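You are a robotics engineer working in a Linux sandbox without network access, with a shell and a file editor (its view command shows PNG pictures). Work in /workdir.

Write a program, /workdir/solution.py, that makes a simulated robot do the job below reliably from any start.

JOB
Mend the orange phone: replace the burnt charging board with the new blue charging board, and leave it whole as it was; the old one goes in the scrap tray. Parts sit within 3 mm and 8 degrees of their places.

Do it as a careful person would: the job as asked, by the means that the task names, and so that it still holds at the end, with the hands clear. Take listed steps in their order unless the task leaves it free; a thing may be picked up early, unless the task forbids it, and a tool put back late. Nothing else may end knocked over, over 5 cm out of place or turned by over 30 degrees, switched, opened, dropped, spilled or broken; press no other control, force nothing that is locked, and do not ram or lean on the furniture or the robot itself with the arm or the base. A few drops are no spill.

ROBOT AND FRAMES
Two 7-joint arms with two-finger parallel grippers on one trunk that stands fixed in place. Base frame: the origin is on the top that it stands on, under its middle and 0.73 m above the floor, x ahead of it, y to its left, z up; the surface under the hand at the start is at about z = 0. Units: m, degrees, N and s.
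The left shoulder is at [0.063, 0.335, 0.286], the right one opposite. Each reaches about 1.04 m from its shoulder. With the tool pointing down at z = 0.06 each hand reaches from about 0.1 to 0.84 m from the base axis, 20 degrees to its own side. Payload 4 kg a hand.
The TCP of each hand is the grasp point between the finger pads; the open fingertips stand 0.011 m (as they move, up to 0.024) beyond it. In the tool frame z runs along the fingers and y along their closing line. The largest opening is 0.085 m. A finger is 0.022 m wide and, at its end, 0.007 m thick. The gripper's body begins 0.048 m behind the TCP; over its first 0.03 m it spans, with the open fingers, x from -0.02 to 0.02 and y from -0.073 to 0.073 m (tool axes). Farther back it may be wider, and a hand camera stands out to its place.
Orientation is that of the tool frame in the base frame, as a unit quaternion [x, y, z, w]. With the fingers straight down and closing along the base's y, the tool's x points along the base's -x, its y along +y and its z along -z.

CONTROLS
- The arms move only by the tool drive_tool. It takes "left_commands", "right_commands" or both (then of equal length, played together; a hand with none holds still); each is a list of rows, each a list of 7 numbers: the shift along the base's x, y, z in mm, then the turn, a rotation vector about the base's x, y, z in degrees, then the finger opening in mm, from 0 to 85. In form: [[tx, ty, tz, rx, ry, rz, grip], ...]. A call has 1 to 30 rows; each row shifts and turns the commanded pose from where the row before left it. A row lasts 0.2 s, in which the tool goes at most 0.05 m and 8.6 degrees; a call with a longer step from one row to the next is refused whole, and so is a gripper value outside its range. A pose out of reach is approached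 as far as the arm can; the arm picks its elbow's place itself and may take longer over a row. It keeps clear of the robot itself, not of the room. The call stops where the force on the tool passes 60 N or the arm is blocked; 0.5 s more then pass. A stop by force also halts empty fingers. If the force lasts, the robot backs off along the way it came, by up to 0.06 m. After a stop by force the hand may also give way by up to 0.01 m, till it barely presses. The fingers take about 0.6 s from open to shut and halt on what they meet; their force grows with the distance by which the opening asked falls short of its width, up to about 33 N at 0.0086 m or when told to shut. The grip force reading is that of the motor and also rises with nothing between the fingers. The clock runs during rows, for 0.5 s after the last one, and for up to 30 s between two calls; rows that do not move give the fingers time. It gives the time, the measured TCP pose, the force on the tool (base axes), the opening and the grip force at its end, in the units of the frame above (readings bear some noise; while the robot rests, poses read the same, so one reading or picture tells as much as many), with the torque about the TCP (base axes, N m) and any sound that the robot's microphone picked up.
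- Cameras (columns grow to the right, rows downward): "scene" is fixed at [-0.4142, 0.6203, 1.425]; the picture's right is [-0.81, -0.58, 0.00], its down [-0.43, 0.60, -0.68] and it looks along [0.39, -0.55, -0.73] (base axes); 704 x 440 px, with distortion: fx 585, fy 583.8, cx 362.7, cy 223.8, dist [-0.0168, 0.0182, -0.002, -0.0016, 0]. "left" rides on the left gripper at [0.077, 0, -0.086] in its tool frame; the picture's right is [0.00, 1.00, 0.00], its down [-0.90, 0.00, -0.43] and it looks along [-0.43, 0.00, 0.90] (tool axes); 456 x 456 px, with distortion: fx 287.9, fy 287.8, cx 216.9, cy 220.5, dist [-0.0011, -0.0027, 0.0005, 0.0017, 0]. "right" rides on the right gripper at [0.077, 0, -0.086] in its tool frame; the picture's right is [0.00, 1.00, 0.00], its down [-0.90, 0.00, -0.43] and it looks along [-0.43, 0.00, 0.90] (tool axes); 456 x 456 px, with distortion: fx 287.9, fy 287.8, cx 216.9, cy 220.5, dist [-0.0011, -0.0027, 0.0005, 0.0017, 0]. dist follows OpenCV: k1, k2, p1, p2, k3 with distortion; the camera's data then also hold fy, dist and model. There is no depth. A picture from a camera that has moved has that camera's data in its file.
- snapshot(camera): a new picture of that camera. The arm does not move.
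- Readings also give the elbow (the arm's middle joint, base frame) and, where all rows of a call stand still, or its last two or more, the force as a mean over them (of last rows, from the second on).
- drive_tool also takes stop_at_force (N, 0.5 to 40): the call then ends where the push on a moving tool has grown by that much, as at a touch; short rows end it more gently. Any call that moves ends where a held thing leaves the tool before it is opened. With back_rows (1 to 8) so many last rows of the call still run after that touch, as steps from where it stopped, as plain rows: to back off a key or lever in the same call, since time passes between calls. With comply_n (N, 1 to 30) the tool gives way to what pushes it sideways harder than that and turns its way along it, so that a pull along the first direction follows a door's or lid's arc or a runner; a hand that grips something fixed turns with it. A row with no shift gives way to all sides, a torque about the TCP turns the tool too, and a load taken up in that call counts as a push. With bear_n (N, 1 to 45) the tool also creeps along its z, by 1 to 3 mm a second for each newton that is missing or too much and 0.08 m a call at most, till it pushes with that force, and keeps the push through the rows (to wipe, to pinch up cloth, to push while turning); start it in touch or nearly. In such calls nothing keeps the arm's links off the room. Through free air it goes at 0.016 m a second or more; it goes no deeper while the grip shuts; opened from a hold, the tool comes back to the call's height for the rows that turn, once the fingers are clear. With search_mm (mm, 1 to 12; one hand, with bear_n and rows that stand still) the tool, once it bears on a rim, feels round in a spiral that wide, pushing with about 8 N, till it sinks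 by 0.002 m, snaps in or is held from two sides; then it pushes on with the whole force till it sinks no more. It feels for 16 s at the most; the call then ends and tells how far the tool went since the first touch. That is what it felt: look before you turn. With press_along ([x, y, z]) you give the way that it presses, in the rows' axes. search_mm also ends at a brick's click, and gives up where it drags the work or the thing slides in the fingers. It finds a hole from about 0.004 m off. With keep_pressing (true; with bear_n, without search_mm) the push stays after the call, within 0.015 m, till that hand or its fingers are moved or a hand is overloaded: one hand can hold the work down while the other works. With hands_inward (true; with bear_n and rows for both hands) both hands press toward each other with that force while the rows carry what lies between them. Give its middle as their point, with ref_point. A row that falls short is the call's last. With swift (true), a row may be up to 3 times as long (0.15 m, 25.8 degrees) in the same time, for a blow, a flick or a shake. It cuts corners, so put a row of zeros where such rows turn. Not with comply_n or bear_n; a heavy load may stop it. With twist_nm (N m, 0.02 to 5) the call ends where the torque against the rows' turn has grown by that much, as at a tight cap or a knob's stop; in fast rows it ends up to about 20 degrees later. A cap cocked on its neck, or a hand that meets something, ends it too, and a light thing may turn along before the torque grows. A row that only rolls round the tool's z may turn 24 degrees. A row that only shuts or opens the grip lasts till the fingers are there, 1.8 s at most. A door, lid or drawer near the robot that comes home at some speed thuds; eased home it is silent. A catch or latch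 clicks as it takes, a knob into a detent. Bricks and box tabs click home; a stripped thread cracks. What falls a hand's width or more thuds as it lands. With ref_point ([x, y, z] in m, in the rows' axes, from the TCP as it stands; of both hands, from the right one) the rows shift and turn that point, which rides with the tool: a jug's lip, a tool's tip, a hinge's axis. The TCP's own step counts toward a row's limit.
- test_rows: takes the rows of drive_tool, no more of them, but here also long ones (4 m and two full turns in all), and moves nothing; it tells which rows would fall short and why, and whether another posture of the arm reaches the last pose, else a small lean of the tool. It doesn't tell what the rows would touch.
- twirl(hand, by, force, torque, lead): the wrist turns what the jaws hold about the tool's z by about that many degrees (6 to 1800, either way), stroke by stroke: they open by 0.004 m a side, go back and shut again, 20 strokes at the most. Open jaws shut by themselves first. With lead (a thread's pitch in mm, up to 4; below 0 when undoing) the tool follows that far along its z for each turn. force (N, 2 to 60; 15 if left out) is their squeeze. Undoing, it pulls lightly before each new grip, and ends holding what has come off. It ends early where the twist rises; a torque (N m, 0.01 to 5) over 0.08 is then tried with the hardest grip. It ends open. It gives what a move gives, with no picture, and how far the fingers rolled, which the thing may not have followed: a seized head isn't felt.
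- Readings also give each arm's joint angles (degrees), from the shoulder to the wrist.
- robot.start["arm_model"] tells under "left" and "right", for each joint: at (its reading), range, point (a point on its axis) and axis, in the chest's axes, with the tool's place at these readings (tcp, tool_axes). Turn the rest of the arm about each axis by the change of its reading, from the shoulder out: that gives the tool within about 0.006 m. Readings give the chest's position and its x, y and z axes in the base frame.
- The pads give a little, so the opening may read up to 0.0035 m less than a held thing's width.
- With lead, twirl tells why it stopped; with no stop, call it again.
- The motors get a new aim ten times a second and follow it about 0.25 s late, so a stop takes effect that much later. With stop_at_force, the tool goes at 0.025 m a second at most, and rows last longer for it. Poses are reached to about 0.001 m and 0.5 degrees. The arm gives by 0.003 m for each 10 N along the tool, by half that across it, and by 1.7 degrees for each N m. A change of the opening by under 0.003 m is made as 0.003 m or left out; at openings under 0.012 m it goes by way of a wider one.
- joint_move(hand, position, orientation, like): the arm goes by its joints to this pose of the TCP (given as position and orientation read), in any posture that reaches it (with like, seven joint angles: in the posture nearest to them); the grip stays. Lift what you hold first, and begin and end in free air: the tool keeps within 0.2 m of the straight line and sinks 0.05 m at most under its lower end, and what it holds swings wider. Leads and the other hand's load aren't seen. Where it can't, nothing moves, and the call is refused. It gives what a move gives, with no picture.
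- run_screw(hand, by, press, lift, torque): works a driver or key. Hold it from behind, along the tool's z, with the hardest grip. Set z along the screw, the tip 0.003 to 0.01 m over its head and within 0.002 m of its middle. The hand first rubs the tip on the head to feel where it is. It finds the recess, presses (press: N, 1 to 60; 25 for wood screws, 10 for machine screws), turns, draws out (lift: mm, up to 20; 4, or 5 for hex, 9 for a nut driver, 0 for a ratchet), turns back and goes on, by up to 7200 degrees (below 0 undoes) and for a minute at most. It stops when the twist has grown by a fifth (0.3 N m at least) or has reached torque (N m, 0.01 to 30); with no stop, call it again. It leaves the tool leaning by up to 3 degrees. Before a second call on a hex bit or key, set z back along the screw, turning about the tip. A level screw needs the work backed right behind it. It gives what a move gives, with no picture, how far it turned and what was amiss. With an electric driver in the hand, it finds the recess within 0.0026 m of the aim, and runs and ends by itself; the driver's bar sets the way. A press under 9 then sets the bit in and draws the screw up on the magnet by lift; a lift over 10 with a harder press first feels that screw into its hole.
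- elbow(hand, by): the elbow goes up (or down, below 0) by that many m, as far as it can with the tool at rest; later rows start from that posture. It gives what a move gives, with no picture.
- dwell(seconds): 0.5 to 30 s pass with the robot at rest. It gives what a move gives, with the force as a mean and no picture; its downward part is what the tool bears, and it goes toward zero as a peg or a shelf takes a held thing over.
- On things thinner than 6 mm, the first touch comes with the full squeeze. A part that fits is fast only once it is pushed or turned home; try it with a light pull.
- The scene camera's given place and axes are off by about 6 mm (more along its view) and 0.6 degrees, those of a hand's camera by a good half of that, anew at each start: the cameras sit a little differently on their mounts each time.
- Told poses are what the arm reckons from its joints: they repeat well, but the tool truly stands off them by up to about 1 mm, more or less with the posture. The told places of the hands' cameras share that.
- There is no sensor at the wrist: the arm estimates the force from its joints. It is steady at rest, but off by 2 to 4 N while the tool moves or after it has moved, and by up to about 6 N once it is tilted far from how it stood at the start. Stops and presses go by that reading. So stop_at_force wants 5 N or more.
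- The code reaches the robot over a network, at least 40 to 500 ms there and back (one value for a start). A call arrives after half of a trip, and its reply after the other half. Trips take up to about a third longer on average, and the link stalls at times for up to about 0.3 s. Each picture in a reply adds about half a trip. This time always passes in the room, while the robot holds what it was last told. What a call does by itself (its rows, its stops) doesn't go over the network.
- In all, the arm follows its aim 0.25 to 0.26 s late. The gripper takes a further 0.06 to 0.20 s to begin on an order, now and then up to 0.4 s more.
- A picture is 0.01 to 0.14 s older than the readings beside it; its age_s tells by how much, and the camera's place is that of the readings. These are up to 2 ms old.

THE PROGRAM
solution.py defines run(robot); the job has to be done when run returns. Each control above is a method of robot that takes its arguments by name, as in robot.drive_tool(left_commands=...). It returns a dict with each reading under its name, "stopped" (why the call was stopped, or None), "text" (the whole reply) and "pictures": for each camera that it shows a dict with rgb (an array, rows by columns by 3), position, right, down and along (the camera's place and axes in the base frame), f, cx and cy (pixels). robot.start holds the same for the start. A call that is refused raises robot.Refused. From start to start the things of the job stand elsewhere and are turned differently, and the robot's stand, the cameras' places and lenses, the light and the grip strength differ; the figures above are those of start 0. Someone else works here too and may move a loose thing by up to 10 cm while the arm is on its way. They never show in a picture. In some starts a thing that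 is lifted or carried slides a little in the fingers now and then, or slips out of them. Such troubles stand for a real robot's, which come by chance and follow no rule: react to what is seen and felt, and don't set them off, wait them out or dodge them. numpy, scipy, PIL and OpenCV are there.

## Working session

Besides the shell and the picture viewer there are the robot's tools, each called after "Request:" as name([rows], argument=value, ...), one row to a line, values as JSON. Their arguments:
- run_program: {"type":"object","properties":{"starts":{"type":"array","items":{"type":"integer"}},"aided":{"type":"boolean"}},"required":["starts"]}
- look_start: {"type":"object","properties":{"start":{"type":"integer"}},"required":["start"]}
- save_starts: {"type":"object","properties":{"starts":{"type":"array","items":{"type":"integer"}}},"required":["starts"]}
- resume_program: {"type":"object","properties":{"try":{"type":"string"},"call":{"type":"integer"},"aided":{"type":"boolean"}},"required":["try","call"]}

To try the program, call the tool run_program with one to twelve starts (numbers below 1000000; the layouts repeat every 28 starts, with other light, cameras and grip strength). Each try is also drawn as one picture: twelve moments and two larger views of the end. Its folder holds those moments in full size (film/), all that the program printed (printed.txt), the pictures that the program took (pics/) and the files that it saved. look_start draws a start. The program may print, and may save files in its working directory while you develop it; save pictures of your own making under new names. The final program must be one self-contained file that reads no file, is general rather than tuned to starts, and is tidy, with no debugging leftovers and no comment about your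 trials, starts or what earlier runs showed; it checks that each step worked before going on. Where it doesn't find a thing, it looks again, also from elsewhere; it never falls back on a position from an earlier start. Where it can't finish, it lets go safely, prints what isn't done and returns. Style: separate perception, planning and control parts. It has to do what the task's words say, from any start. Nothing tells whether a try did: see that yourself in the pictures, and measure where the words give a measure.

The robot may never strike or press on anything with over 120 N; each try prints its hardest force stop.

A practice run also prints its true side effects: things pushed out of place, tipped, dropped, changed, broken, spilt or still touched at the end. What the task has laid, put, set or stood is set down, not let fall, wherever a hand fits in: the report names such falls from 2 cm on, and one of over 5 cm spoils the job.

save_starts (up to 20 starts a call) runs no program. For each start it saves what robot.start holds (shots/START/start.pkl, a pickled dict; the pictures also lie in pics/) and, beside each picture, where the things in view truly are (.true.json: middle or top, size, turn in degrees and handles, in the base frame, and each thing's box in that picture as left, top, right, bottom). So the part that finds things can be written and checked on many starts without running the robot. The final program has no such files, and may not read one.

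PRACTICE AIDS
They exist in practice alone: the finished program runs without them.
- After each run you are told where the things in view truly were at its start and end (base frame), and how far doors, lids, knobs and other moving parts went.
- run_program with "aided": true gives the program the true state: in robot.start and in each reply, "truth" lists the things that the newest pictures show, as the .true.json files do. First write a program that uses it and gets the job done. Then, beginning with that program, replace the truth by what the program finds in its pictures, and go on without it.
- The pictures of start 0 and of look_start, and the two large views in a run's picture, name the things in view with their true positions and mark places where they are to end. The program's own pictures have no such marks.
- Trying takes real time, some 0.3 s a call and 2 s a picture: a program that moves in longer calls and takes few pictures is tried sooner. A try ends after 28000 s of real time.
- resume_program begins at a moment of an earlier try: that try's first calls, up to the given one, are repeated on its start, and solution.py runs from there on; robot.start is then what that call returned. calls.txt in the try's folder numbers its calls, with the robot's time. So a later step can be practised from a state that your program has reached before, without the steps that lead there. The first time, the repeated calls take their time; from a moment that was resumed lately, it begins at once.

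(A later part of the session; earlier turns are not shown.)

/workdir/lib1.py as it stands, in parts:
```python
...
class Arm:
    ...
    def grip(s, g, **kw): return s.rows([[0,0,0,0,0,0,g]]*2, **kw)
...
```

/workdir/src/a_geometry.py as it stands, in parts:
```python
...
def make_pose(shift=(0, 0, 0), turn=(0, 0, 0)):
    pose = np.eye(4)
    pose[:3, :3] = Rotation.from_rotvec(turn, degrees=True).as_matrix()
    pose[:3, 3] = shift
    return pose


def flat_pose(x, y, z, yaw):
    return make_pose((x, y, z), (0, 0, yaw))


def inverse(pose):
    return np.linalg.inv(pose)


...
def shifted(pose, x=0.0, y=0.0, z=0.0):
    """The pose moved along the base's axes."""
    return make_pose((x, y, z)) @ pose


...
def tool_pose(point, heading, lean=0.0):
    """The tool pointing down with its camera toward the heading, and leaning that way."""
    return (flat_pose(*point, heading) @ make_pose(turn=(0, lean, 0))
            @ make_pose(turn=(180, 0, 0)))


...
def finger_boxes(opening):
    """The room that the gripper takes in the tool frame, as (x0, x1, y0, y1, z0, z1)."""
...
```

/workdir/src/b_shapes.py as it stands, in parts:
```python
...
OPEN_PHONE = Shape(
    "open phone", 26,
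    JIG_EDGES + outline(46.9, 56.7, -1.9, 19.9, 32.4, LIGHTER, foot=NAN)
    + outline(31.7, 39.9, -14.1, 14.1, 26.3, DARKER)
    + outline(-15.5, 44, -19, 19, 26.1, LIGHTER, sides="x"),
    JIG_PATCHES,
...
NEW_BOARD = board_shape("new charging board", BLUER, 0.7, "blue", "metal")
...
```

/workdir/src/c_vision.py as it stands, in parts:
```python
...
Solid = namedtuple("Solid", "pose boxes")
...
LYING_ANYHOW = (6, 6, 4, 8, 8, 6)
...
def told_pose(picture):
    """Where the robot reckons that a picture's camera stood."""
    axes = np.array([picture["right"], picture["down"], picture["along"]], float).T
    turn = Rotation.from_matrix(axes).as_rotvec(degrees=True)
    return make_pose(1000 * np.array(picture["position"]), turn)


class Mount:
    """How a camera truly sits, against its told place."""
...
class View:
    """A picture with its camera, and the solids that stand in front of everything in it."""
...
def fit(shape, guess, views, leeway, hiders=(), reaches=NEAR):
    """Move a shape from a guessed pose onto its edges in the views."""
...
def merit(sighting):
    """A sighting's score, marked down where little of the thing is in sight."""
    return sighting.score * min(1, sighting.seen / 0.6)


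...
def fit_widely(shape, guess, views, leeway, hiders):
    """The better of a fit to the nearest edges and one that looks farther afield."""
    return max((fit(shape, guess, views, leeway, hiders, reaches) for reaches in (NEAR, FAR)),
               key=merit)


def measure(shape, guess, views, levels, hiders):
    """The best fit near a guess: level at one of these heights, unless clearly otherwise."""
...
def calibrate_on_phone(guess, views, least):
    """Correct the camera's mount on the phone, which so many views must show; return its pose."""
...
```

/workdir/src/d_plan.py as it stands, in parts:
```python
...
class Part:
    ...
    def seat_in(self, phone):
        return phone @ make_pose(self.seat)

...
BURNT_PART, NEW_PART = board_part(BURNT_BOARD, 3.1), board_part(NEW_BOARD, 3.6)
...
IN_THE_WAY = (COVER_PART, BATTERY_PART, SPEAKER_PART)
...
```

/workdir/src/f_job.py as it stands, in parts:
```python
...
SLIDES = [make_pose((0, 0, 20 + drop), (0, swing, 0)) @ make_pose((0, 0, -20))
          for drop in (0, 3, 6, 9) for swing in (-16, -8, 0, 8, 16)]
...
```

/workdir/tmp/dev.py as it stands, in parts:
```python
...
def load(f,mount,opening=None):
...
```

```bash
cd /workdir && head -22 runs/036_start102/log.txt | cut -c1-260; cat > tmp/pics.py <<'E'
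import sys,glob,json,numpy as np,cv2,os
run=sys.argv[1]
fs=sorted(glob.glob(f'runs/{run}/pics/*_left.png'))
if len(sys.argv)==2:
    for f in fs:
        j=json.load(open(f[:-4]+'.json')); print(os.path.basename(f)[:3],(np.array(j['position'])*1000).round().astype(int).tolist(),end='; ')
    print(); sys.exit()
ims=[]
for n in sys.argv[2:]:
    im=cv2.imread(f'runs/{run}/pics/{int(n):03d}_left.png'); cv2.putText(im,n,(5,20),0,0.6,(255,255,255),2); ims.append(im)
k=min(3,len(ims))
while len(ims)%k: ims.append(0*ims[0])
cv2.imwrite('tmp/a.png',np.vstack([np.hstack(ims[i:i+k]) for i in range(0,len(ims),k)]))
E
for s in 100 107 104 110; do echo == $s; python tmp/pics.py 035_start$s; done
```

```text
STEP find_phone ()
    1 t2 find_phone/rise/reach/move p[ 429.3 -640.1  400.6] h-180.0 F[ 0.9  0.6 -1.2] o85.1  
    2 t4 find_phone/move p[ 279.8 -599.9  399.9] h-180.0 F[ 1.   0.9 -0.8] o85.1  
     merit 0.93 0.89 search_phone
    3 t6 find_phone/rise/reach/move p[536.9 -83.2 353.1] h-180.0 F[-0.4  0.4 -1.1] o85.1  ['left hand out of reach, approached as far as the arm can: row 3 (row 3: joint 6 at its end (1 is at the shoulder); short by 0.007 m and 0.0 degrees)']
    4 t7 find_phone/rise/reach/move p[536.4 -83.2 353.6] h-180.0 F[-0.9  0.1 -1.5] o85.1  ['left hand out of reach, approached as far as the arm can: row 1 (row 1: joint 6 at its end (1 is at the shoulder); short by 0.005 m and 0.0 degrees)']
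    5 t9 find_phone/rise/reach/move p[ 279.9 -599.9  461.7] h-180.0 F[ 1.3  1.2 -1.5] o85.1  
    6 t11 find_phone/rise/reach/move p[ 429.8 -640.3  400.1] h-180.0 F[ 0.   0.5 -0.8] o85.1  
    7 t13 find_phone/move p[ 279.6 -600.3  400.4] h-180.0 F[ 1.5  1.1 -0.1] o85.1  
     merit 0.93 0.89 search_phone
    8 t15 find_phone/rise/reach/move p[536.4 -82.4 354.9] h-180.0 F[-0.6 -0.5 -0.8] o85.1  ['left hand out of reach, approached as far as the arm can: row 1 (row 1: joint 6 at its end (1 is at the shoulder); short by 0.005 m and 0.0 degrees)']
    9 t16 find_phone/rise/reach/move p[536.  -81.9 357.4] h-180.0 F[ 0.2 -0.5 -1.6] o85.1  ['left hand out of reach, approached as far as the arm can: row 1 (row 1: joint 6 at its end (1 is at the shoulder); short by 0.004 m and 0.0 degrees)']
    10 t24 find_phone/move p[ 192.1 -161.6  340. ] h-0.1 F[-0.1 -0.9  0.9] o85.1  
  VIEW 1 call 11 find_phone
     merit 0.98 1.00 search_phone
STEP measure_phone ()
    12 t27 measure_phone/move p[ 230.9 -255.7  179.6] h0.0 F[-1.1  0.1  0.5] o85.1  
  VIEW 2 call 13 measure_phone
    14 t30 measure_phone/move p[ 191.4 -276.1  124.9] h-64.8 F[0.1 0.2 0.2] o85.1  
  VIEW 3 call 15 measure_phone
    16 t35 measure_phone/move p[ 191.3 -275.7  124.8] h79.9 F[-0.2 -0.3  0.3] o85.1  
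  VIEW 4 call 17 measure_phone
== 100
000 [377, -74, 445]; 005 [244, -161, 444]; 007 [311, -254, 267]; 010 [227, -344, 211]; 013 [207, -199, 212]; 015 [272, -275, 212]; 017 [257, -274, 177]; 026 [247, -152, 353]; 030 [271, -240, 187]; 032 [271, -275, 162]; 041 [270, -276, 155]; 052 [216, -50, 187]; 054 [216, -84, 162]; 057 [248, -152, 353]; 061 [287, -239, 187]; 063 [287, -275, 163]; 072 [287, -275, 160]; 083 [272, -141, 188]; 085 [271, -175, 163]; 087 [248, -152, 355]; 091 [244, -241, 188]; 093 [244, -275, 163]; 101 [243, -277, 161]; 111 [204, -142, 187]; 113 [203, -177, 162]; 115 [247, -151, 354]; 125 [264, 26, 156]; 133 [263, 60, 181]; 135 [263, 24, 156]; 137 [247, -151, 353]; 140 [240, -50, 182]; 142 [239, -86, 156]; 151 [145, -183, 158]; 160 [145, -149, 181]; 162 [145, -184, 156]; 164 [203, -141, 188]; 166 [203, -176, 163]; 176 [203, -141, 188]; 178 [154, -154, 163]; 187 [174, -118, 184]; 189 [170, -154, 160]; 199 [169, -156, 158]; 209 [202, -142, 188]; 211 [203, -177, 162]; 220 [242, -276, 159]; 239 [244, -240, 186]; 241 [244, -275, 162]; 243 [272, -141, 186]; 245 [272, -175, 162]; 254 [287, -275, 158]; 263 [287, -240, 188]; 265 [286, -275, 162]; 267 [216, -48, 188]; 269 [216, -83, 163]; 278 [272, -276, 155]; 297 [271, -240, 186]; 299 [272, -275, 162]; 
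== 107
000 [384, -8, 445]; 005 [254, -150, 443]; 007 [309, -258, 266]; 010 [225, -347, 212]; 012 [207, -202, 212]; 015 [270, -278, 211]; 017 [255, -277, 176]; 025 [246, -152, 353]; 029 [272, -241, 187]; 031 [271, -275, 162]; 040 [272, -275, 154]; 051 [356, -141, 187]; 053 [357, -177, 162]; 056 [247, -151, 353]; 060 [287, -239, 187]; 062 [286, -274, 162]; 071 [288, -275, 159]; 082 [200, -142, 187]; 084 [200, -177, 162]; 086 [247, -152, 353]; 090 [243, -240, 188]; 092 [244, -274, 163]; 101 [244, -275, 160]; 110 [199, -69, 188]; 113 [199, -104, 162]; 115 [246, -150, 354]; 125 [262, 26, 157]; 133 [261, 60, 182]; 135 [261, 26, 157]; 138 [246, -151, 354]; 140 [170, -23, 181]; 142 [167, -58, 156]; 151 [143, -183, 156]; 160 [145, -148, 181]; 162 [145, -184, 156]; 165 [199, -70, 188]; 167 [200, -105, 163]; 176 [243, -276, 160]; 195 [244, -240, 187]; 198 [245, -274, 162]; 200 [200, -142, 187]; 202 [200, -176, 162]; 212 [200, -142, 188]; 214 [164, -112, 163]; 223 [184, -78, 184]; 225 [183, -113, 159]; 235 [94, -51, 156]; 245 [203, -60, 187]; 247 [202, -93, 162]; 256 [286, -274, 158]; 265 [286, -241, 188]; 267 [286, -276, 162]; 269 [355, -143, 188]; 271 [355, -178, 163]; 280 [272, -275, 154]; 299 [272, -240, 187]; 301 [272, -274, 162]; 
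== 104
000 [297, -23, 362]; 007 [249, -155, 443]; 009 [316, -259, 267]; 012 [231, -348, 212]; 014 [213, -203, 211]; 017 [276, -278, 212]; 019 [260, -278, 177]; 027 [245, -151, 353]; 031 [270, -240, 186]; 033 [270, -275, 161]; 042 [270, -275, 154]; 053 [125, 0, 186]; 055 [124, -35, 161]; 058 [248, -152, 352]; 062 [287, -240, 186]; 064 [287, -275, 161]; 073 [287, -277, 158]; 080 [280, -102, 186]; 082 [271, -223, 161]; 084 [245, -151, 353]; 088 [270, -188, 186]; 090 [271, -223, 162]; 096 [269, -189, 187]; 098 [270, -224, 162]; 107 [253, -199, 186]; 109 [254, -238, 161]; 118 [255, -128, 156]; 128 [289, -14, 188]; 131 [289, -49, 162]; 133 [244, -151, 354]; 136 [241, -239, 187]; 139 [243, -274, 162]; 146 [241, -275, 160]; 156 [294, 55, 187]; 158 [294, 20, 162]; 160 [246, -151, 353]; 170 [319, -67, 156]; 178 [318, -32, 181]; 180 [319, -67, 156]; 182 [245, -152, 353]; 184 [287, -19, 181]; 186 [287, -54, 156]; 193 [288, -18, 179]; 195 [288, -52, 154]; 204 [277, 0, 180]; 206 [277, -37, 155]; 214 [277, -42, 160]; 224 [272, -121, 181]; 226 [272, -156, 156]; 235 [143, -183, 156]; 243 [144, -148, 180]; 245 [143, -182, 155]; 247 [294, 56, 187]; 250 [294, 20, 161]; 258 [241, -274, 159]; 278 [242, -241, 186]; 280 [244, -275, 161]; 282 [290, -15, 186]; 284 [295, 0, 161]; 293 [285, -275, 156]; 301 [285, -240, 187]; 303 [285, -275, 162]; 305 [126, -1, 187]; 307 [125, -36, 162]; 316 [271, -275, 155]; 335 [271, -240, 187]; 337 [270, -275, 161]; 
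== 110
000 [376, -80, 437]; 007 [243, -155, 443]; 009 [310, -254, 266]; 012 [226, -345, 211]; 015 [208, -199, 211]; 017 [271, -274, 211]; 020 [256, -274, 176]; 028 [248, -150, 352]; 032 [272, -240, 186]; 034 [272, -274, 161]; 043 [272, -274, 154]; 054 [230, -134, 187]; 056 [229, -168, 162]; 059 [248, -150, 354]; 063 [287, -239, 187]; 065 [287, -273, 162]; 074 [286, -274, 161]; 085 [388, -154, 187]; 087 [388, -189, 162]; 089 [248, -150, 352]; 093 [242, -239, 187]; 095 [243, -274, 162]; 104 [243, -274, 159]; 113 [262, -53, 187]; 116 [262, -88, 162]; 118 [248, -150, 353]; 128 [264, 26, 157]; 135 [264, 60, 180]; 137 [264, 25, 156]; 140 [247, -150, 353]; 142 [243, -48, 181]; 144 [243, -85, 156]; 153 [145, -183, 156]; 162 [145, -147, 180]; 164 [145, -182, 155]; 167 [145, -148, 180]; 169 [145, -183, 155]; 171 [145, -148, 180]; 173 [145, -182, 155]; 175 [261, -53, 187]; 177 [261, -88, 162]; 186 [243, -274, 158]; 206 [244, -239, 186]; 208 [245, -274, 161]; 210 [388, -156, 186]; 213 [388, -190, 161]; 222 [287, -274, 156]; 230 [286, -240, 187]; 232 [286, -275, 162]; 234 [229, -133, 188]; 237 [229, -168, 162]; 245 [272, -274, 154]; 265 [272, -239, 186]; 267 [273, -274, 161]; 
```

```bash
cd /workdir && python tmp/pics.py 035_start100 164 166 176 178 187 189 && cp tmp/a.png tmp/b.png && python tmp/pics.py 035_start104 182 186 195 206 214 226
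```

```text
(no output)
```

View /workdir/tmp/b.png

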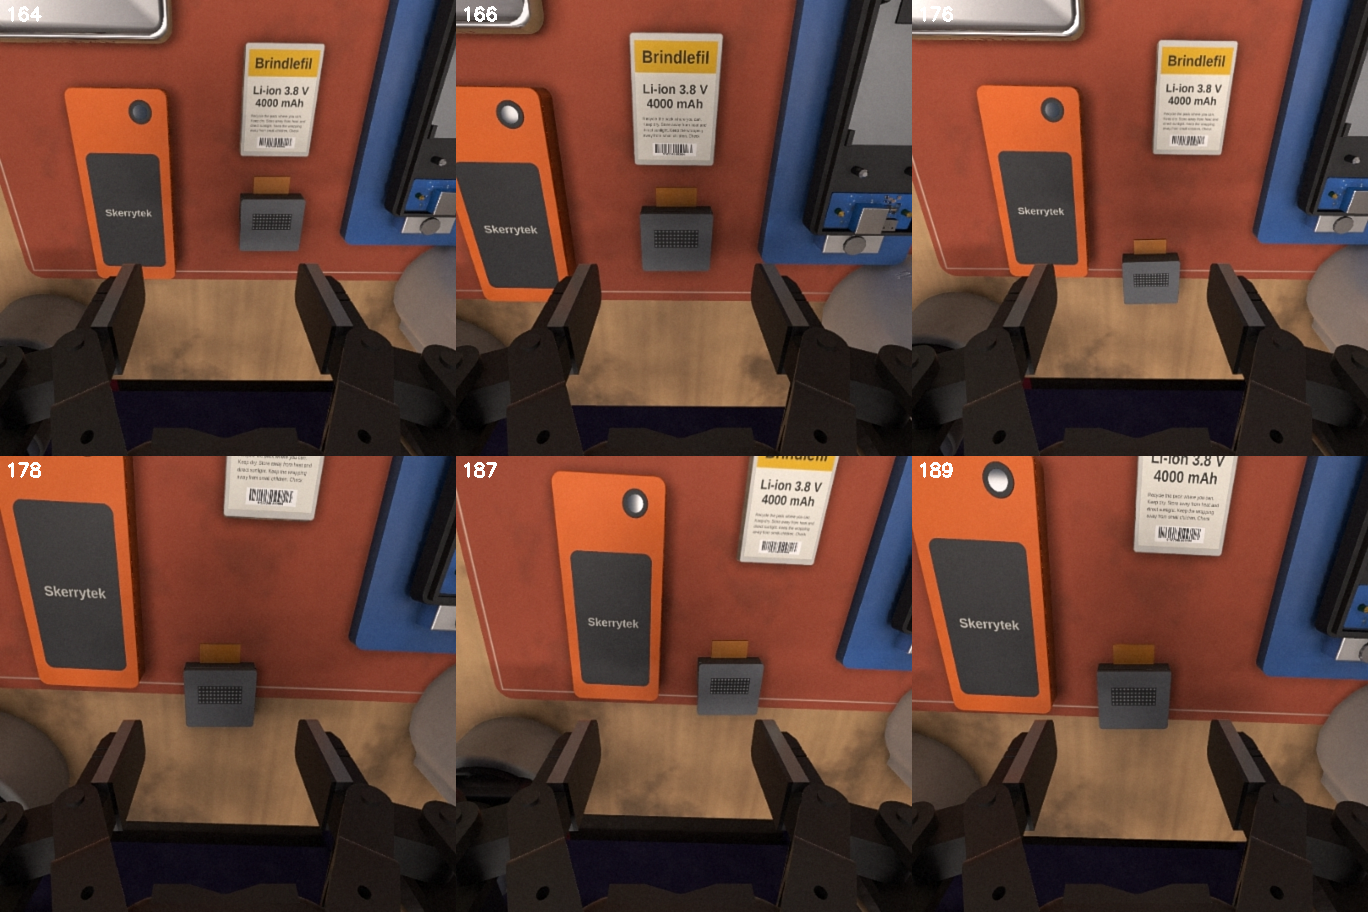

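View /workdir/tmp/a.png

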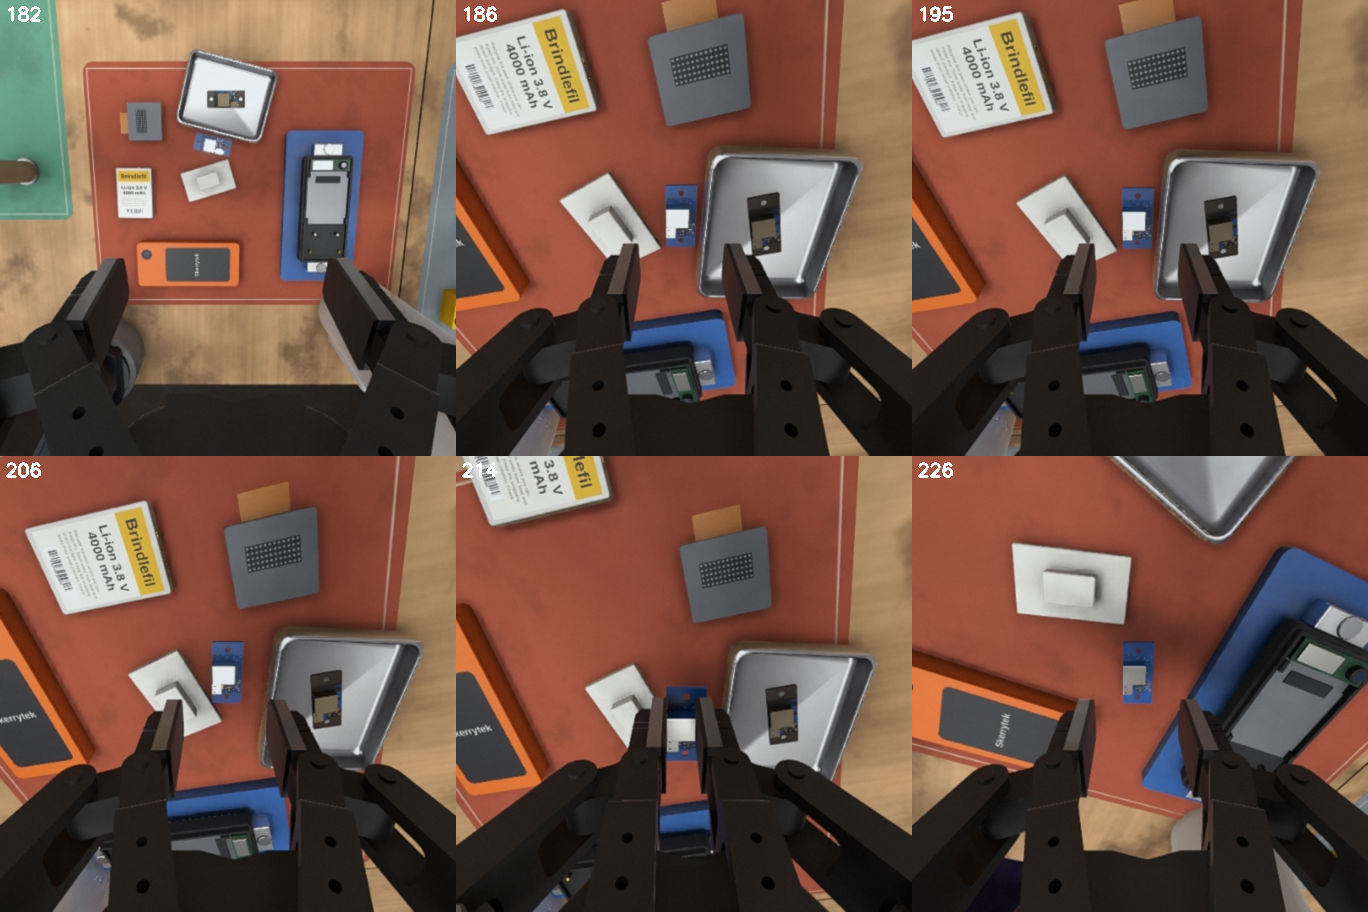

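```bash
cd /workdir && python tmp/pics.py 035_start104 58 84 133 160 170 180 && cp tmp/a.png tmp/b.png && python tmp/pics.py 035_start110 144 153 162 164 169 173; cat runs/035_start110/pics/164_left.json | head -c 600; cat tmp/data.py | head -40
```

```text
{"position": [0.1448, -0.182, 0.1549], "right": [1.0, -0.0052, 0.0006], "down": [-0.0049, -0.8651, 0.5015], "along": [-0.0021, -0.5015, -0.8651], "f": 287.9, "cx": 216.9, "cy": 220.5, "fy": 287.8, "dist": [-0.0011, -0.0027, 0.0005, 0.0017, 0], "model": "radial", "age_s": 0.111}exec(open('tmp/dev.py').read())
KEY={'cover':(COVER,8),'battery':(BATTERY,5),'speaker':(SPEAKER,6.15),'new blue':(NEW_BOARD,4.3),'burnt':(BURNT_BOARD,4.3),'tray':(TRAY,9)}
PART={'cover':COVER_PART,'battery':BATTERY_PART,'speaker':SPEAKER_PART,'new blue':NEW_PART,'burnt':BURNT_PART}
def run_views(d,lo=0,hi=999):
    fs=sorted(glob.glob(d+'/v*.pkl')); last=pickle.load(open(fs[-1],'rb')); m=Mount(); m.error=last['mount']
    for f in fs[lo:hi]:
        v=load(f,m); v.phone=last['phone']; yield v
def true_pose(v,key):
    """true pose (rounded), z snapped to the run's levels; None if tilted or in the air"""
    for t in v.truth or []:
        if key in t['name'] and 'centre' in t:
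            c=np.array(t['centre'])*1000; z=c[2]-KEY[key][1]
            yaw=t['yaw']+(0 if key=='tray' else 90)
            if t.get('tilt',0)>1: return None
            lv=[l for l in (0,3.7,14,26,27.4) if abs(l-z)<0.9]
            if not lv: return None
            l=27.4 if key=='battery' and z>20 else 26 if z>20 else lv[0]
            return flat_pose(c[0],c[1],l+v.phone[2,3],yaw)
def true_hiders(v,key):
    H=[Solid(v.phone,OPEN_PHONE.boxes)]
    for k in KEY:
        if k!=key and k!='tray':
            P=true_pose(v,k)
            if P is not None: H.append(Solid(P,KEY[k][0].boxes))
    for name,P in v.d['places'].items():
        for k,(s,_) in KEY.items():
            if s.name==name and k!=key and k!='tray' and name!=v.d['held'] and truth(v,k) is None: H.append(Solid(P,s.boxes))
    for k,(s,_) in KEY.items():
        if s.name==v.d['held'] and k!=key: H.append(Solid(v.tool@v.d['hold'],s.boxes))
    return H
```

View /workdir/tmp/b.png

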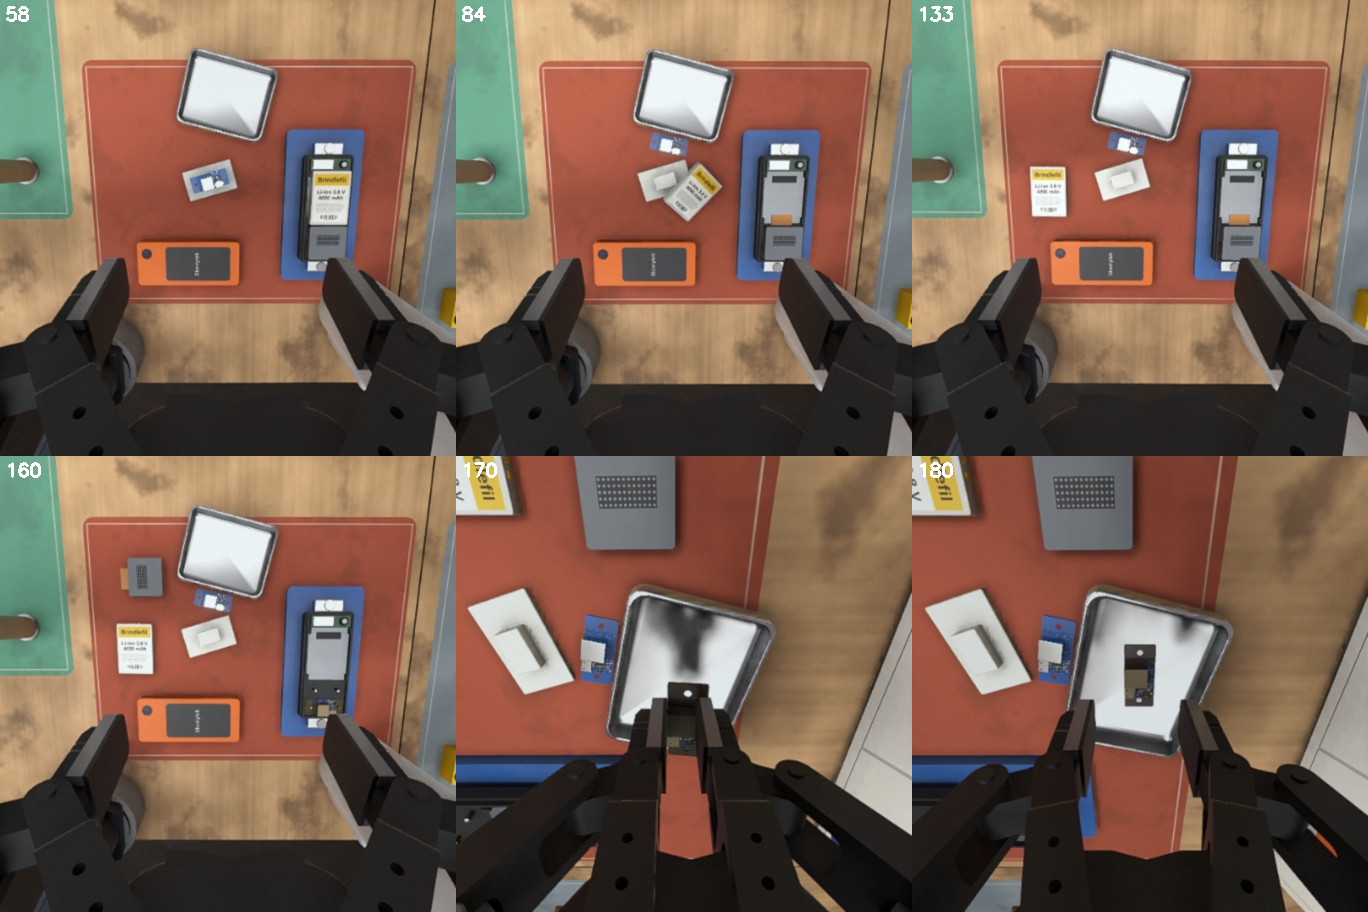

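View /workdir/tmp/a.png

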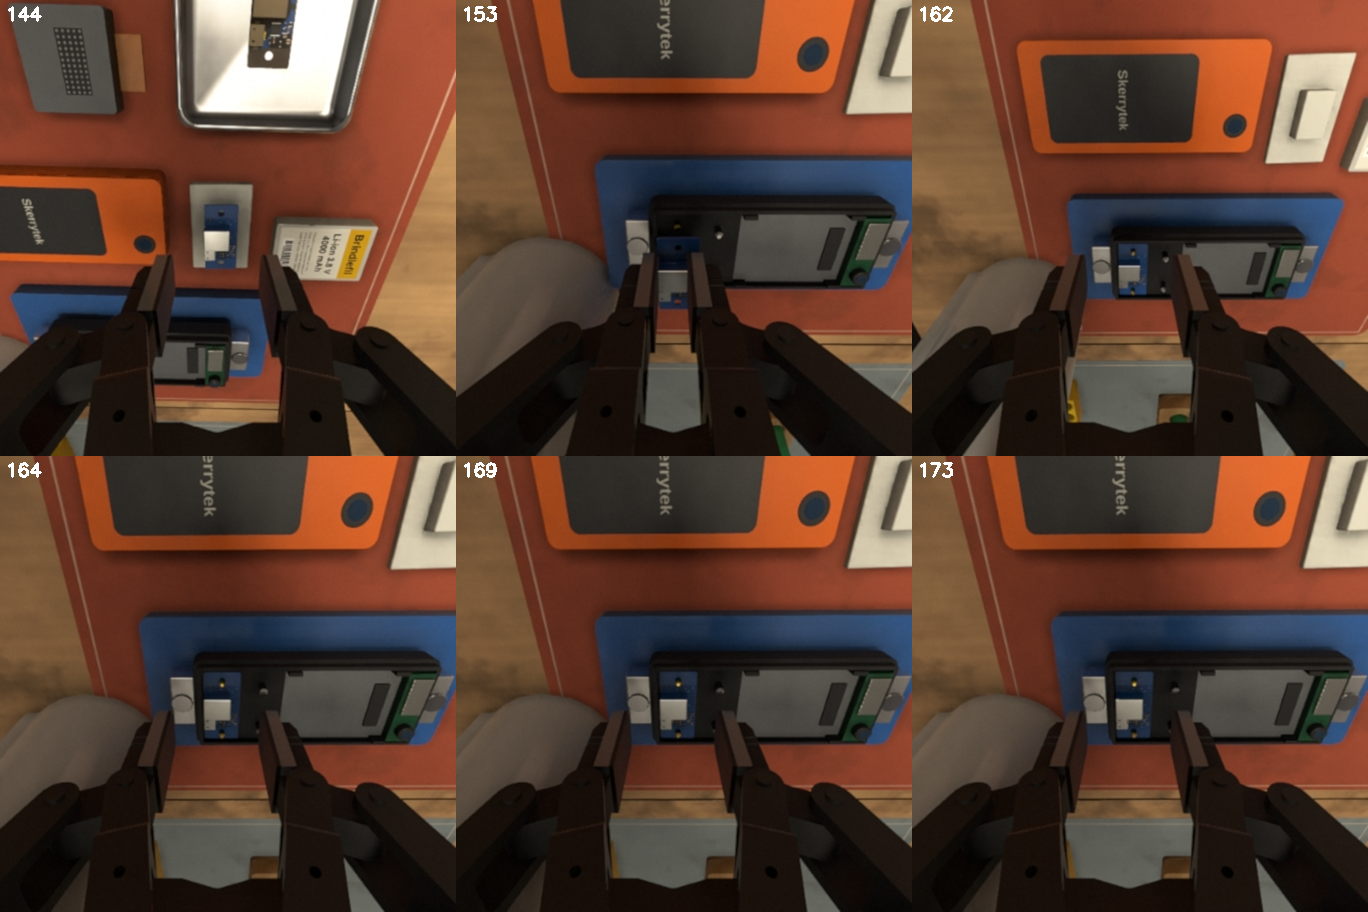

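```bash
cd /workdir && cat tmp/dev.py | head -30; cat > tmp/off.py <<'E'
import glob,json,sys
exec(''.join(open(f).read() for f in sorted(glob.glob('src/[a-f]_*.py'))))
np.set_printoptions(precision=2,suppress=True,linewidth=200)
def pp(T): return None if T is None else np.r_[T[:3,3],Rotation.from_matrix(T[:3,:3]).as_euler('ZYX',degrees=True)]
def pic(run,n):
    j=json.load(open(f'runs/{run}/pics/{n:03d}_left.json')); j['rgb']=cv2.imread(f'runs/{run}/pics/{n:03d}_left.png')[...,::-1].copy(); return j
def setup(run):
    ns=[int(f[-12:-9]) for f in sorted(glob.glob(f'runs/{run}/pics/*_left.png'))]
    m=Mount(); cam=inverse(tool_pose((0,0,0),180))@shifted(told_pose(pic(run,0)),*-told_pose(pic(run,0))[:3,3]); cam[:3,3]=(77,0,-86)
    def view(n,opening):
        p=pic(run,n); T=told_pose(p); return View(p,T,m,[Solid(T@inverse(cam),finger_boxes(opening))])
    vs=[view(n,85) for n in ns[2:7]]
    ph=calibrate_on_phone(flat_pose(195,-275,-0.7,0),vs,3)
    return view,ph
E
cat > tmp/t110.py <<'E'
exec(open('tmp/off.py').read())
view,ph=setup('035_start110'); print(pp(ph))
seat=NEW_PART.seat_in(ph); H=[Solid(ph,OPEN_PHONE.boxes)]; lv=ph[2,3]+np.array((0,3.7,14,26))
for a,b in ((162,164),(167,169),(171,173)):
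    vs=[view(a,39),view(b,39)]
    for g in (seat,shifted(seat,z=1.5),shifted(seat,0.5,0.5,2.5),shifted(seat,-0.5,-0.5,1)):
        s=measure(NEW_BOARD,g,vs[:1],lv,H); t=measure(NEW_BOARD,s.pose,vs,lv,H); f=fit_widely(NEW_BOARD,s.pose,vs,LYING_ANYHOW,H)
        print(a,round(merit(s),2),pp(inverse(seat)@s.pose),round(merit(t),2),pp(inverse(seat)@t.pose),'free',round(merit(f),2),pp(inverse(seat)@f.pose))
E
python tmp/t110.py
```

```text
import sys,glob,pickle,time,os
os.chdir('/workdir')
for f in sorted(glob.glob('src/[a-e]_*.py')): exec(compile(open(f).read(),f,'exec'))
np.set_printoptions(precision=2,suppress=True,linewidth=170)
NOM=make_pose((77,0,-86),(-20.0,-19.97,88.42))
def load(f,mount,opening=None):
    d=pickle.load(open(f,'rb'))
    if isinstance(d,dict):
        v=View(d['pic'],d['told'],mount,[Solid(d['tool'],finger_boxes(d['opening']))]); v.tool=d['tool']; v.truth=d.get('truth'); v.rgb=d['pic']['rgb']; v.d=d
    else:
        pic,tp,tq,truth=d
        T=make_pose(np.array(tp)*1000,Rotation.from_quat(tq).as_rotvec(degrees=True))
        v=View(pic,T@NOM,mount,[Solid(T,finger_boxes(85 if opening is None else opening))]); v.tool=T; v.truth=truth; v.rgb=pic['rgb']
    v.name=f; return v
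def pp(T): return np.r_[T[:3,3],Rotation.from_matrix(T[:3,:3]).as_euler('ZYX',degrees=True)]
def truth(v,key):
    for t in v.truth or []:
        if key in t['name'] and 'centre' in t: return np.r_[np.array(t['centre'])*1000,t['yaw']]
def draw(v,items,S=2,crop=None,hiders=(),mask=False):
    im=cv2.resize(np.ascontiguousarray(v.rgb[...,::-1]),None,fx=S,fy=S,interpolation=cv2.INTER_CUBIC)
    if mask:
        for s in v.hiders:
            for b in s.boxes:
                P=np.array([(x,y,z) for x in b[:2] for y in b[2:4] for z in b[4:]])
                u=((v.project(transform(s.pose,P))+.5)*S).astype(np.int32); cv2.polylines(im,[cv2.convexHull(u)],True,(255,255,0),1)
    for shape,pose in items:
        m=EdgeMatch(v,shape,pose,2,hiders); u=v.project(transform(pose,m.points)); r=np.full(len(u),9.); r[m.found]=abs(m.misses(pose))
        for a,e in zip(u,r): cv2.circle(im,tuple(np.round((a+.5)*S-.5).astype(int).tolist()),1,(0,255,0) if e<0.7 else (0,255,255) if e<3 else (255,0,255),-1)
    if crop is not None:
        x,y,h=crop; x=int(np.clip(x,h,v.size[0]-h)); y=int(np.clip(y,h,v.size[1]-h)); im=im[int((y-h)*S):int((y+h)*S),int((x-h)*S):int((x+h)*S)].copy()
[ 195.34 -274.48   -0.7    -0.18   -0.04   -0.03]
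162 0.91 [ 0.27  0.36  0.04 -0.02  0.04  0.02] 0.94 [ 0.21 -1.21 -0.59 -0.25 -1.04 -3.25] free 0.94 [ 0.21 -1.21 -0.59 -0.25 -1.04 -3.25]
162 0.92 [ 0.26  0.34  0.05 -0.06  0.04  0.02] 0.94 [ 0.21 -1.17 -0.55 -0.21 -1.06 -3.19] free 0.94 [ 0.21 -1.17 -0.55 -0.21 -1.06 -3.19]
162 0.92 [ 0.25  0.35  0.05 -0.1   0.04  0.02] 0.94 [ 0.2  -1.17 -0.52 -0.24 -1.07 -3.3 ] free 0.94 [ 0.2  -1.17 -0.52 -0.24 -1.07 -3.3 ]
162 0.92 [ 0.26  0.37  0.05 -0.07  0.04  0.02] 0.94 [ 0.21 -1.2  -0.57 -0.21 -1.07 -3.27] free 0.94 [ 0.21 -1.2  -0.57 -0.21 -1.07 -3.27]
167 0.91 [ 0.14 -0.22  0.05  0.06  0.04  0.02] 0.93 [ 0.14 -0.42  0.04 -0.11  0.03  0.03] free 0.94 [ 0.15 -0.54  0.24 -0.15 -0.76 -1.06]
167 0.91 [ 0.14 -0.22  0.05  0.06  0.04  0.02] 0.93 [ 0.14 -0.42  0.04 -0.11  0.03  0.03] free 0.94 [ 0.15 -0.54  0.24 -0.15 -0.76 -1.06]
167 0.91 [ 0.14 -0.22  0.05  0.03  0.04  0.02] 0.93 [ 0.13 -0.42  0.05 -0.12  0.03  0.03] free 0.94 [ 0.17 -0.56  0.2  -0.12 -0.82 -0.98]
167 0.91 [ 0.13 -0.12  0.06  0.03  0.04  0.02] 0.93 [ 0.14 -0.42  0.04 -0.11  0.03  0.03] free 0.94 [ 0.17 -0.55  0.2  -0.11 -0.86 -0.94]
171 0.95 [ 0.17 -0.34 -0.09  0.14 -0.11 -1.78] 0.93 [ 0.05 -0.51  0.04 -0.13  0.04  0.02] free 0.94 [ 0.09 -1.03 -0.27 -0.14 -0.79 -1.57]
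171 0.94 [ 0.16 -0.11  0.16  0.11 -0.15 -1.79] 0.93 [ 0.05 -0.51  0.04 -0.13  0.04  0.02] free 0.94 [ 0.09 -1.   -0.23 -0.15 -0.76 -1.55]
171 0.95 [ 0.15 -0.01  0.28  0.05 -0.17 -1.7 ] 0.92 [ 0.06 -0.51  0.04 -0.11  0.04  0.02] free 0.94 [ 0.09 -1.03 -0.26 -0.15 -0.81 -1.55]
171 0.95 [ 0.16 -0.15  0.14  0.09 -0.21 -1.72] 0.93 [ 0.05 -0.51  0.04 -0.13  0.04  0.02] free 0.94 [ 0.09 -1.01 -0.24 -0.16 -0.78 -1.55]
```

```bash
cd /workdir && python - <<'E'
import glob,pickle,numpy as np
np.set_printoptions(precision=0,suppress=True,linewidth=200)
for f in sorted(glob.glob('shots/*/start.pkl'),key=lambda s:int(s.split('/')[1])):
    d=pickle.load(open(f,'rb'))
    print(f.split('/')[1],np.array(d['left_position'])*1000,np.array(d['left_joint angles']),np.array(d['right_position'])*1000,np.round(d['left_orientation'],2).tolist(), np.array(d['chest position'])*1000)
for j in d['arm_model']['left'].get('joints',[]) if isinstance(d['arm_model']['left'],dict) else []: print(j['range'],end=' ')
E
grep -h "find_phone/rise" runs/03[3-6]*/log.txt | grep -c "out of reach"
```

```text
0 [543. -10. 289.] [ 32.  42.  -8.  49.   5.  89. 142.] [ 350. -520.  349.] [0.0, 1.0, 0.0, 0.0] [  0.   0. 286.]
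1 [460. -16. 358.] [ 25.  34. -34.  55.  19.  96. 127.] [ 405. -454.  339.] [0.0, 1.0, -0.0, 0.0] [  0.   0. 286.]
2 [540. -59. 294.] [ 34.  47. -15.  38.  11.  96. 136.] [ 470. -587.  275.] [0.0, 1.0, 0.0, 0.0] [  0.   0. 286.]
3 [543. -27. 290.] [ 32.  43. -12.  46.   8.  91. 140.] [ 374. -504.  313.] [0.0, 1.0, -0.0, 0.0] [ -0.  -0. 286.]
4 [542. -29. 302.] [ 38.  43.   3.  43.  -2.  94. 144.] [ 404. -569.  322.] [0.0, 1.0, 0.0, 0.0] [  0.  -0. 286.]
5 [542. -40. 302.] [ 34.  45. -10.  41.   7.  95. 140.] [ 399. -541.  310.] [0.0, 1.0, 0.0, 0.0] [  0.  -0. 286.]
6 [372. -58. 271.] [ 54.  27.   6.  77.  -3.  76. 131.] [ 361. -491.  352.] [0.0, 1.0, 0.0, 0.0] [  0.   0. 286.]
7 [375. -26. 353.] [ 48.  23.  -1.  69.   0.  88. 131.] [ 439. -458.  345.] [0.0, 1.0, 0.0, 0.0] [  0.   0. 286.]
8 [454. -76. 335.] [ 50.  37.  10.  49.  -6.  94. 137.] [ 408. -476.  324.] [-0.0, 1.0, 0.0, 0.0] [  0.  -0. 286.]
9 [452. -86. 288.] [ 51.  38.  10.  56.  -6.  86. 137.] [ 442. -513.  330.] [0.0, 1.0, -0.0, 0.0] [  0.   0. 286.]
10 [375. -40. 262.] [ 38.  28. -19.  80.   9.  74. 123.] [ 417. -469.  248.] [0.0, 1.0, 0.0, 0.0] [  0.   0. 286.]
11 [376. -21. 277.] [ 43.  24.  -7.  82.   3.  74. 130.] [ 438. -590.  311.] [0.0, 1.0, 0.0, 0.0] [ -0.   0. 286.]
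12 [373. -48. 268.] [ 54.  26.   6.  79.  -3.  74. 132.] [ 391. -482.  305.] [0.0, 1.0, 0.0, 0.0] [ -0.  -0. 286.]
13 [542. -42. 312.] [ 34.  45. -10.  38.   7.  97. 139.] [ 462. -497.  254.] [0.0, 1.0, -0.0, 0.0] [ -0.  -0. 286.]
14 [538. -78. 299.] [ 36.  50. -16.  32.  12.  99. 135.] [ 401. -455.  258.] [0.0, 1.0, 0.0, 0.0] [  0.   0. 286.]
15 [375. -33. 279.] [ 53.  25.   6.  80.  -3.  75. 133.] [ 357. -516.  336.] [0.0, 1.0, 0.0, 0.0] [ -0.  -0. 286.]
16 [542. -37. 335.] [ 35.  45.  -9.  34.   6. 101. 140.] [ 414. -448.  325.] [0.0, 1.0, 0.0, 0.0] [  0.  -0. 286.]
17 [540. -58. 324.] [ 35.  48. -16.  31.  12. 102. 137.] [ 364. -552.  331.] [0.0, 1.0, 0.0, -0.0] [ -0.   0. 286.]
18 [375. -35. 264.] [ 47.  26.  -3.  81.   1.  73. 130.] [ 430. -617.  269.] [-0.0, 1.0, 0.0, 0.0] [ -0.   0. 286.]
19 [544.  -1. 298.] [ 31.  40.  -8.  50.   5.  90. 143.] [ 426. -620.  250.] [0.0, 1.0, -0.0, 0.0] [  0.  -0. 286.]
20 [539. -70. 286.] [ 41.  48.   4.  38.  -3.  95. 141.] [ 416. -627.  307.] [0.0, 1.0, 0.0, 0.0] [  0.   0. 286.]
21 [453. -77. 358.] [ 40.  38. -16.  44.  10.  99. 129.] [ 409. -632.  272.] [0.0, 1.0, 0.0, 0.0] [  0.  -0. 286.]
22 [542. -48. 306.] [ 33.  46. -15.  38.  11.  96. 137.] [ 453. -601.  270.] [0.0, 1.0, 0.0, 0.0] [  0.   0. 286.]
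23 [374. -45. 270.] [ 54.  26.   6.  80.  -3.  75. 133.] [ 360. -513.  332.] [0.0, 1.0, 0.0, 0.0] [  0.   0. 286.]
24 [375. -32. 274.] [ 47.  25.  -3.  81.   1.  74. 130.] [ 382. -463.  306.] [0.0, 1.0, 0.0, 0.0] [  0.   0. 286.]
25 [543.  -9. 330.] [ 32.  42. -10.  41.   6.  97. 142.] [ 478. -556.  322.] [0.0, 1.0, 0.0, 0.0] [  0.  -0. 286.]
26 [452. -82. 281.] [ 51.  37.  10.  58.  -6.  85. 138.] [ 429. -611.  311.] [0.0, 1.0, 0.0, 0.0] [ -0.   0. 286.]
27 [376. -17. 356.] [ 47.  22.  -1.  70.   0.  88. 132.] [ 416. -469.  262.] [-0.0, 1.0, 0.0, 0.0] [ -0.  -0. 286.]
28 [538. -79. 314.] [ 41.  50.   4.  28.  -3. 102. 141.] [ 463. -519.  308.] [0.0, 1.0, 0.0, 0.0] [  0.  -0. 286.]
29 [452. -82. 312.] [ 51.  37.  10.  53.  -6.  90. 137.] [ 416. -556.  350.] [0.0, 1.0, 0.0, 0.0] [ -0.  -0. 286.]
30 [541. -51. 320.] [ 34.  47. -15.  34.  11. 100. 138.] [ 484. -552.  270.] [0.0, 1.0, 0.0, 0.0] [ -0.   0. 286.]
31 [372. -60. 333.] [ 54.  26.   4.  68.  -2.  86. 130.] [ 439. -481.  309.] [0.0, 1.0, -0.0, 0.0] [ -0.  -0. 286.]
32 [459. -12. 358.] [ 22.  35. -40.  55.  22.  96. 126.] [ 406. -469.  313.] [0.0, 1.0, 0.0, 0.0] [  0.  -0. 286.]
33 [453. -79. 358.] [ 49.  38.   8.  44.  -5.  99. 136.] [ 451. -603.  282.] [-0.0, 1.0, 0.0, 0.0] [ -0.  -0. 286.]
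34 [373. -50. 228.] [ 51.  28.   1.  84.  -1.  68. 130.] [ 436. -614.  324.] [-0.0, 1.0, -0.0, -0.0] [ -0.  -0. 286.]
35 [374. -43. 348.] [ 36.  26. -24.  67.  10.  89. 122.] [ 469. -588.  248.] [0.0, 1.0, 0.0, 0.0] [  0.  -0. 286.]
36 [374. -38. 272.] [ 53.  25.   6.  80.  -3.  74. 133.] [ 438. -577.  326.] [-0.0, 1.0, -0.0, 0.0] [ -0.   0. 286.]
37 [376.  -2. 255.] [ 47.  23.   2.  87.  -1.  70. 134.] [ 451. -603.  263.] [0.0, 1.0, 0.0, 0.0] [ -0.  -0. 286.]
38 [542. -46. 296.] [ 34.  45. -10.  41.   7.  94. 139.] [ 475. -583.  291.] [0.0, 1.0, -0.0, 0.0] [  0.  -0. 286.]
39 [376. -27. 254.] [ 37.  27. -18.  83.   8.  71. 124.] [ 354. -518.  341.] [-0.0, 1.0, 0.0, 0.0] [  0.   0. 286.]
4
```

```bash
cd /workdir && cat > tmp/hs.py <<'E'
import glob,pickle,sys,collections
exec(''.join(open(f).read() for f in sorted(glob.glob('src/[a-f]_*.py'))))
P={p.name:p for p in (*IN_THE_WAY,NEW_PART,BURNT_PART)}
out=collections.defaultdict(list); off=collections.defaultdict(list)
for run in sorted(glob.glob('runs/03[346]_*')+glob.glob('runs/02[5-9]_*')):
    for f in sorted(glob.glob(run+'/v*.pkl')):
        d=pickle.load(open(f,'rb'))
        if not isinstance(d,dict) or not d['tag'].endswith('insert/measure_hold') or 'first_hold' not in d: continue
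        m=Mount(); m.error=d['mount']; v=View(d['pic'],d['told'],m,[Solid(d['tool'],finger_boxes(d['opening']))]); part=P[d['held']]
        def score(h):
            s=fit(part.shape,d['tool']@h,[v],part.grip.leeway); 
            if s.score<0.75:
                t=max((fit(part.shape,d['tool']@sl@h,[v],2*part.grip.leeway) for sl in SLIDES),key=lambda o:o.score)
                if t.score>s.score+0.1: s=t
            return s.score
        out[part.name].append(score(d['first_hold']))
        if len(off[part.name])<24:
            for dx in (-15,15): off[part.name].append(score(make_pose((dx,0,0))@d['first_hold']))
for k in out: print(k,len(out[k]),np.sort(out[k])[:8].round(2),np.median(out[k]).round(2),'offset 15:',np.sort(off[k])[[0,12,-1]].round(2))
E
time python tmp/hs.py
```

```text
new charging board 36 [0.82 0.86 0.88 0.9  0.9  0.91 0.91 0.92] 0.93 offset 15: [0.   0.21 0.44]
speaker module 39 [0.46 0.46 0.49 0.5  0.51 0.51 0.72 0.77] 0.89 offset 15: [0.22 0.38 0.45]
battery 33 [0.75 0.78 0.78 0.79 0.81 0.81 0.82 0.82] 0.84 offset 15: [0.16 0.27 0.44]
back cover 33 [0.88 0.9  0.91 0.91 0.92 0.93 0.93 0.93] 0.94 offset 15: [0.32 0.56 0.64]
real	0m26.082s
user	0m17.536s
sys	0m0.920s
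```

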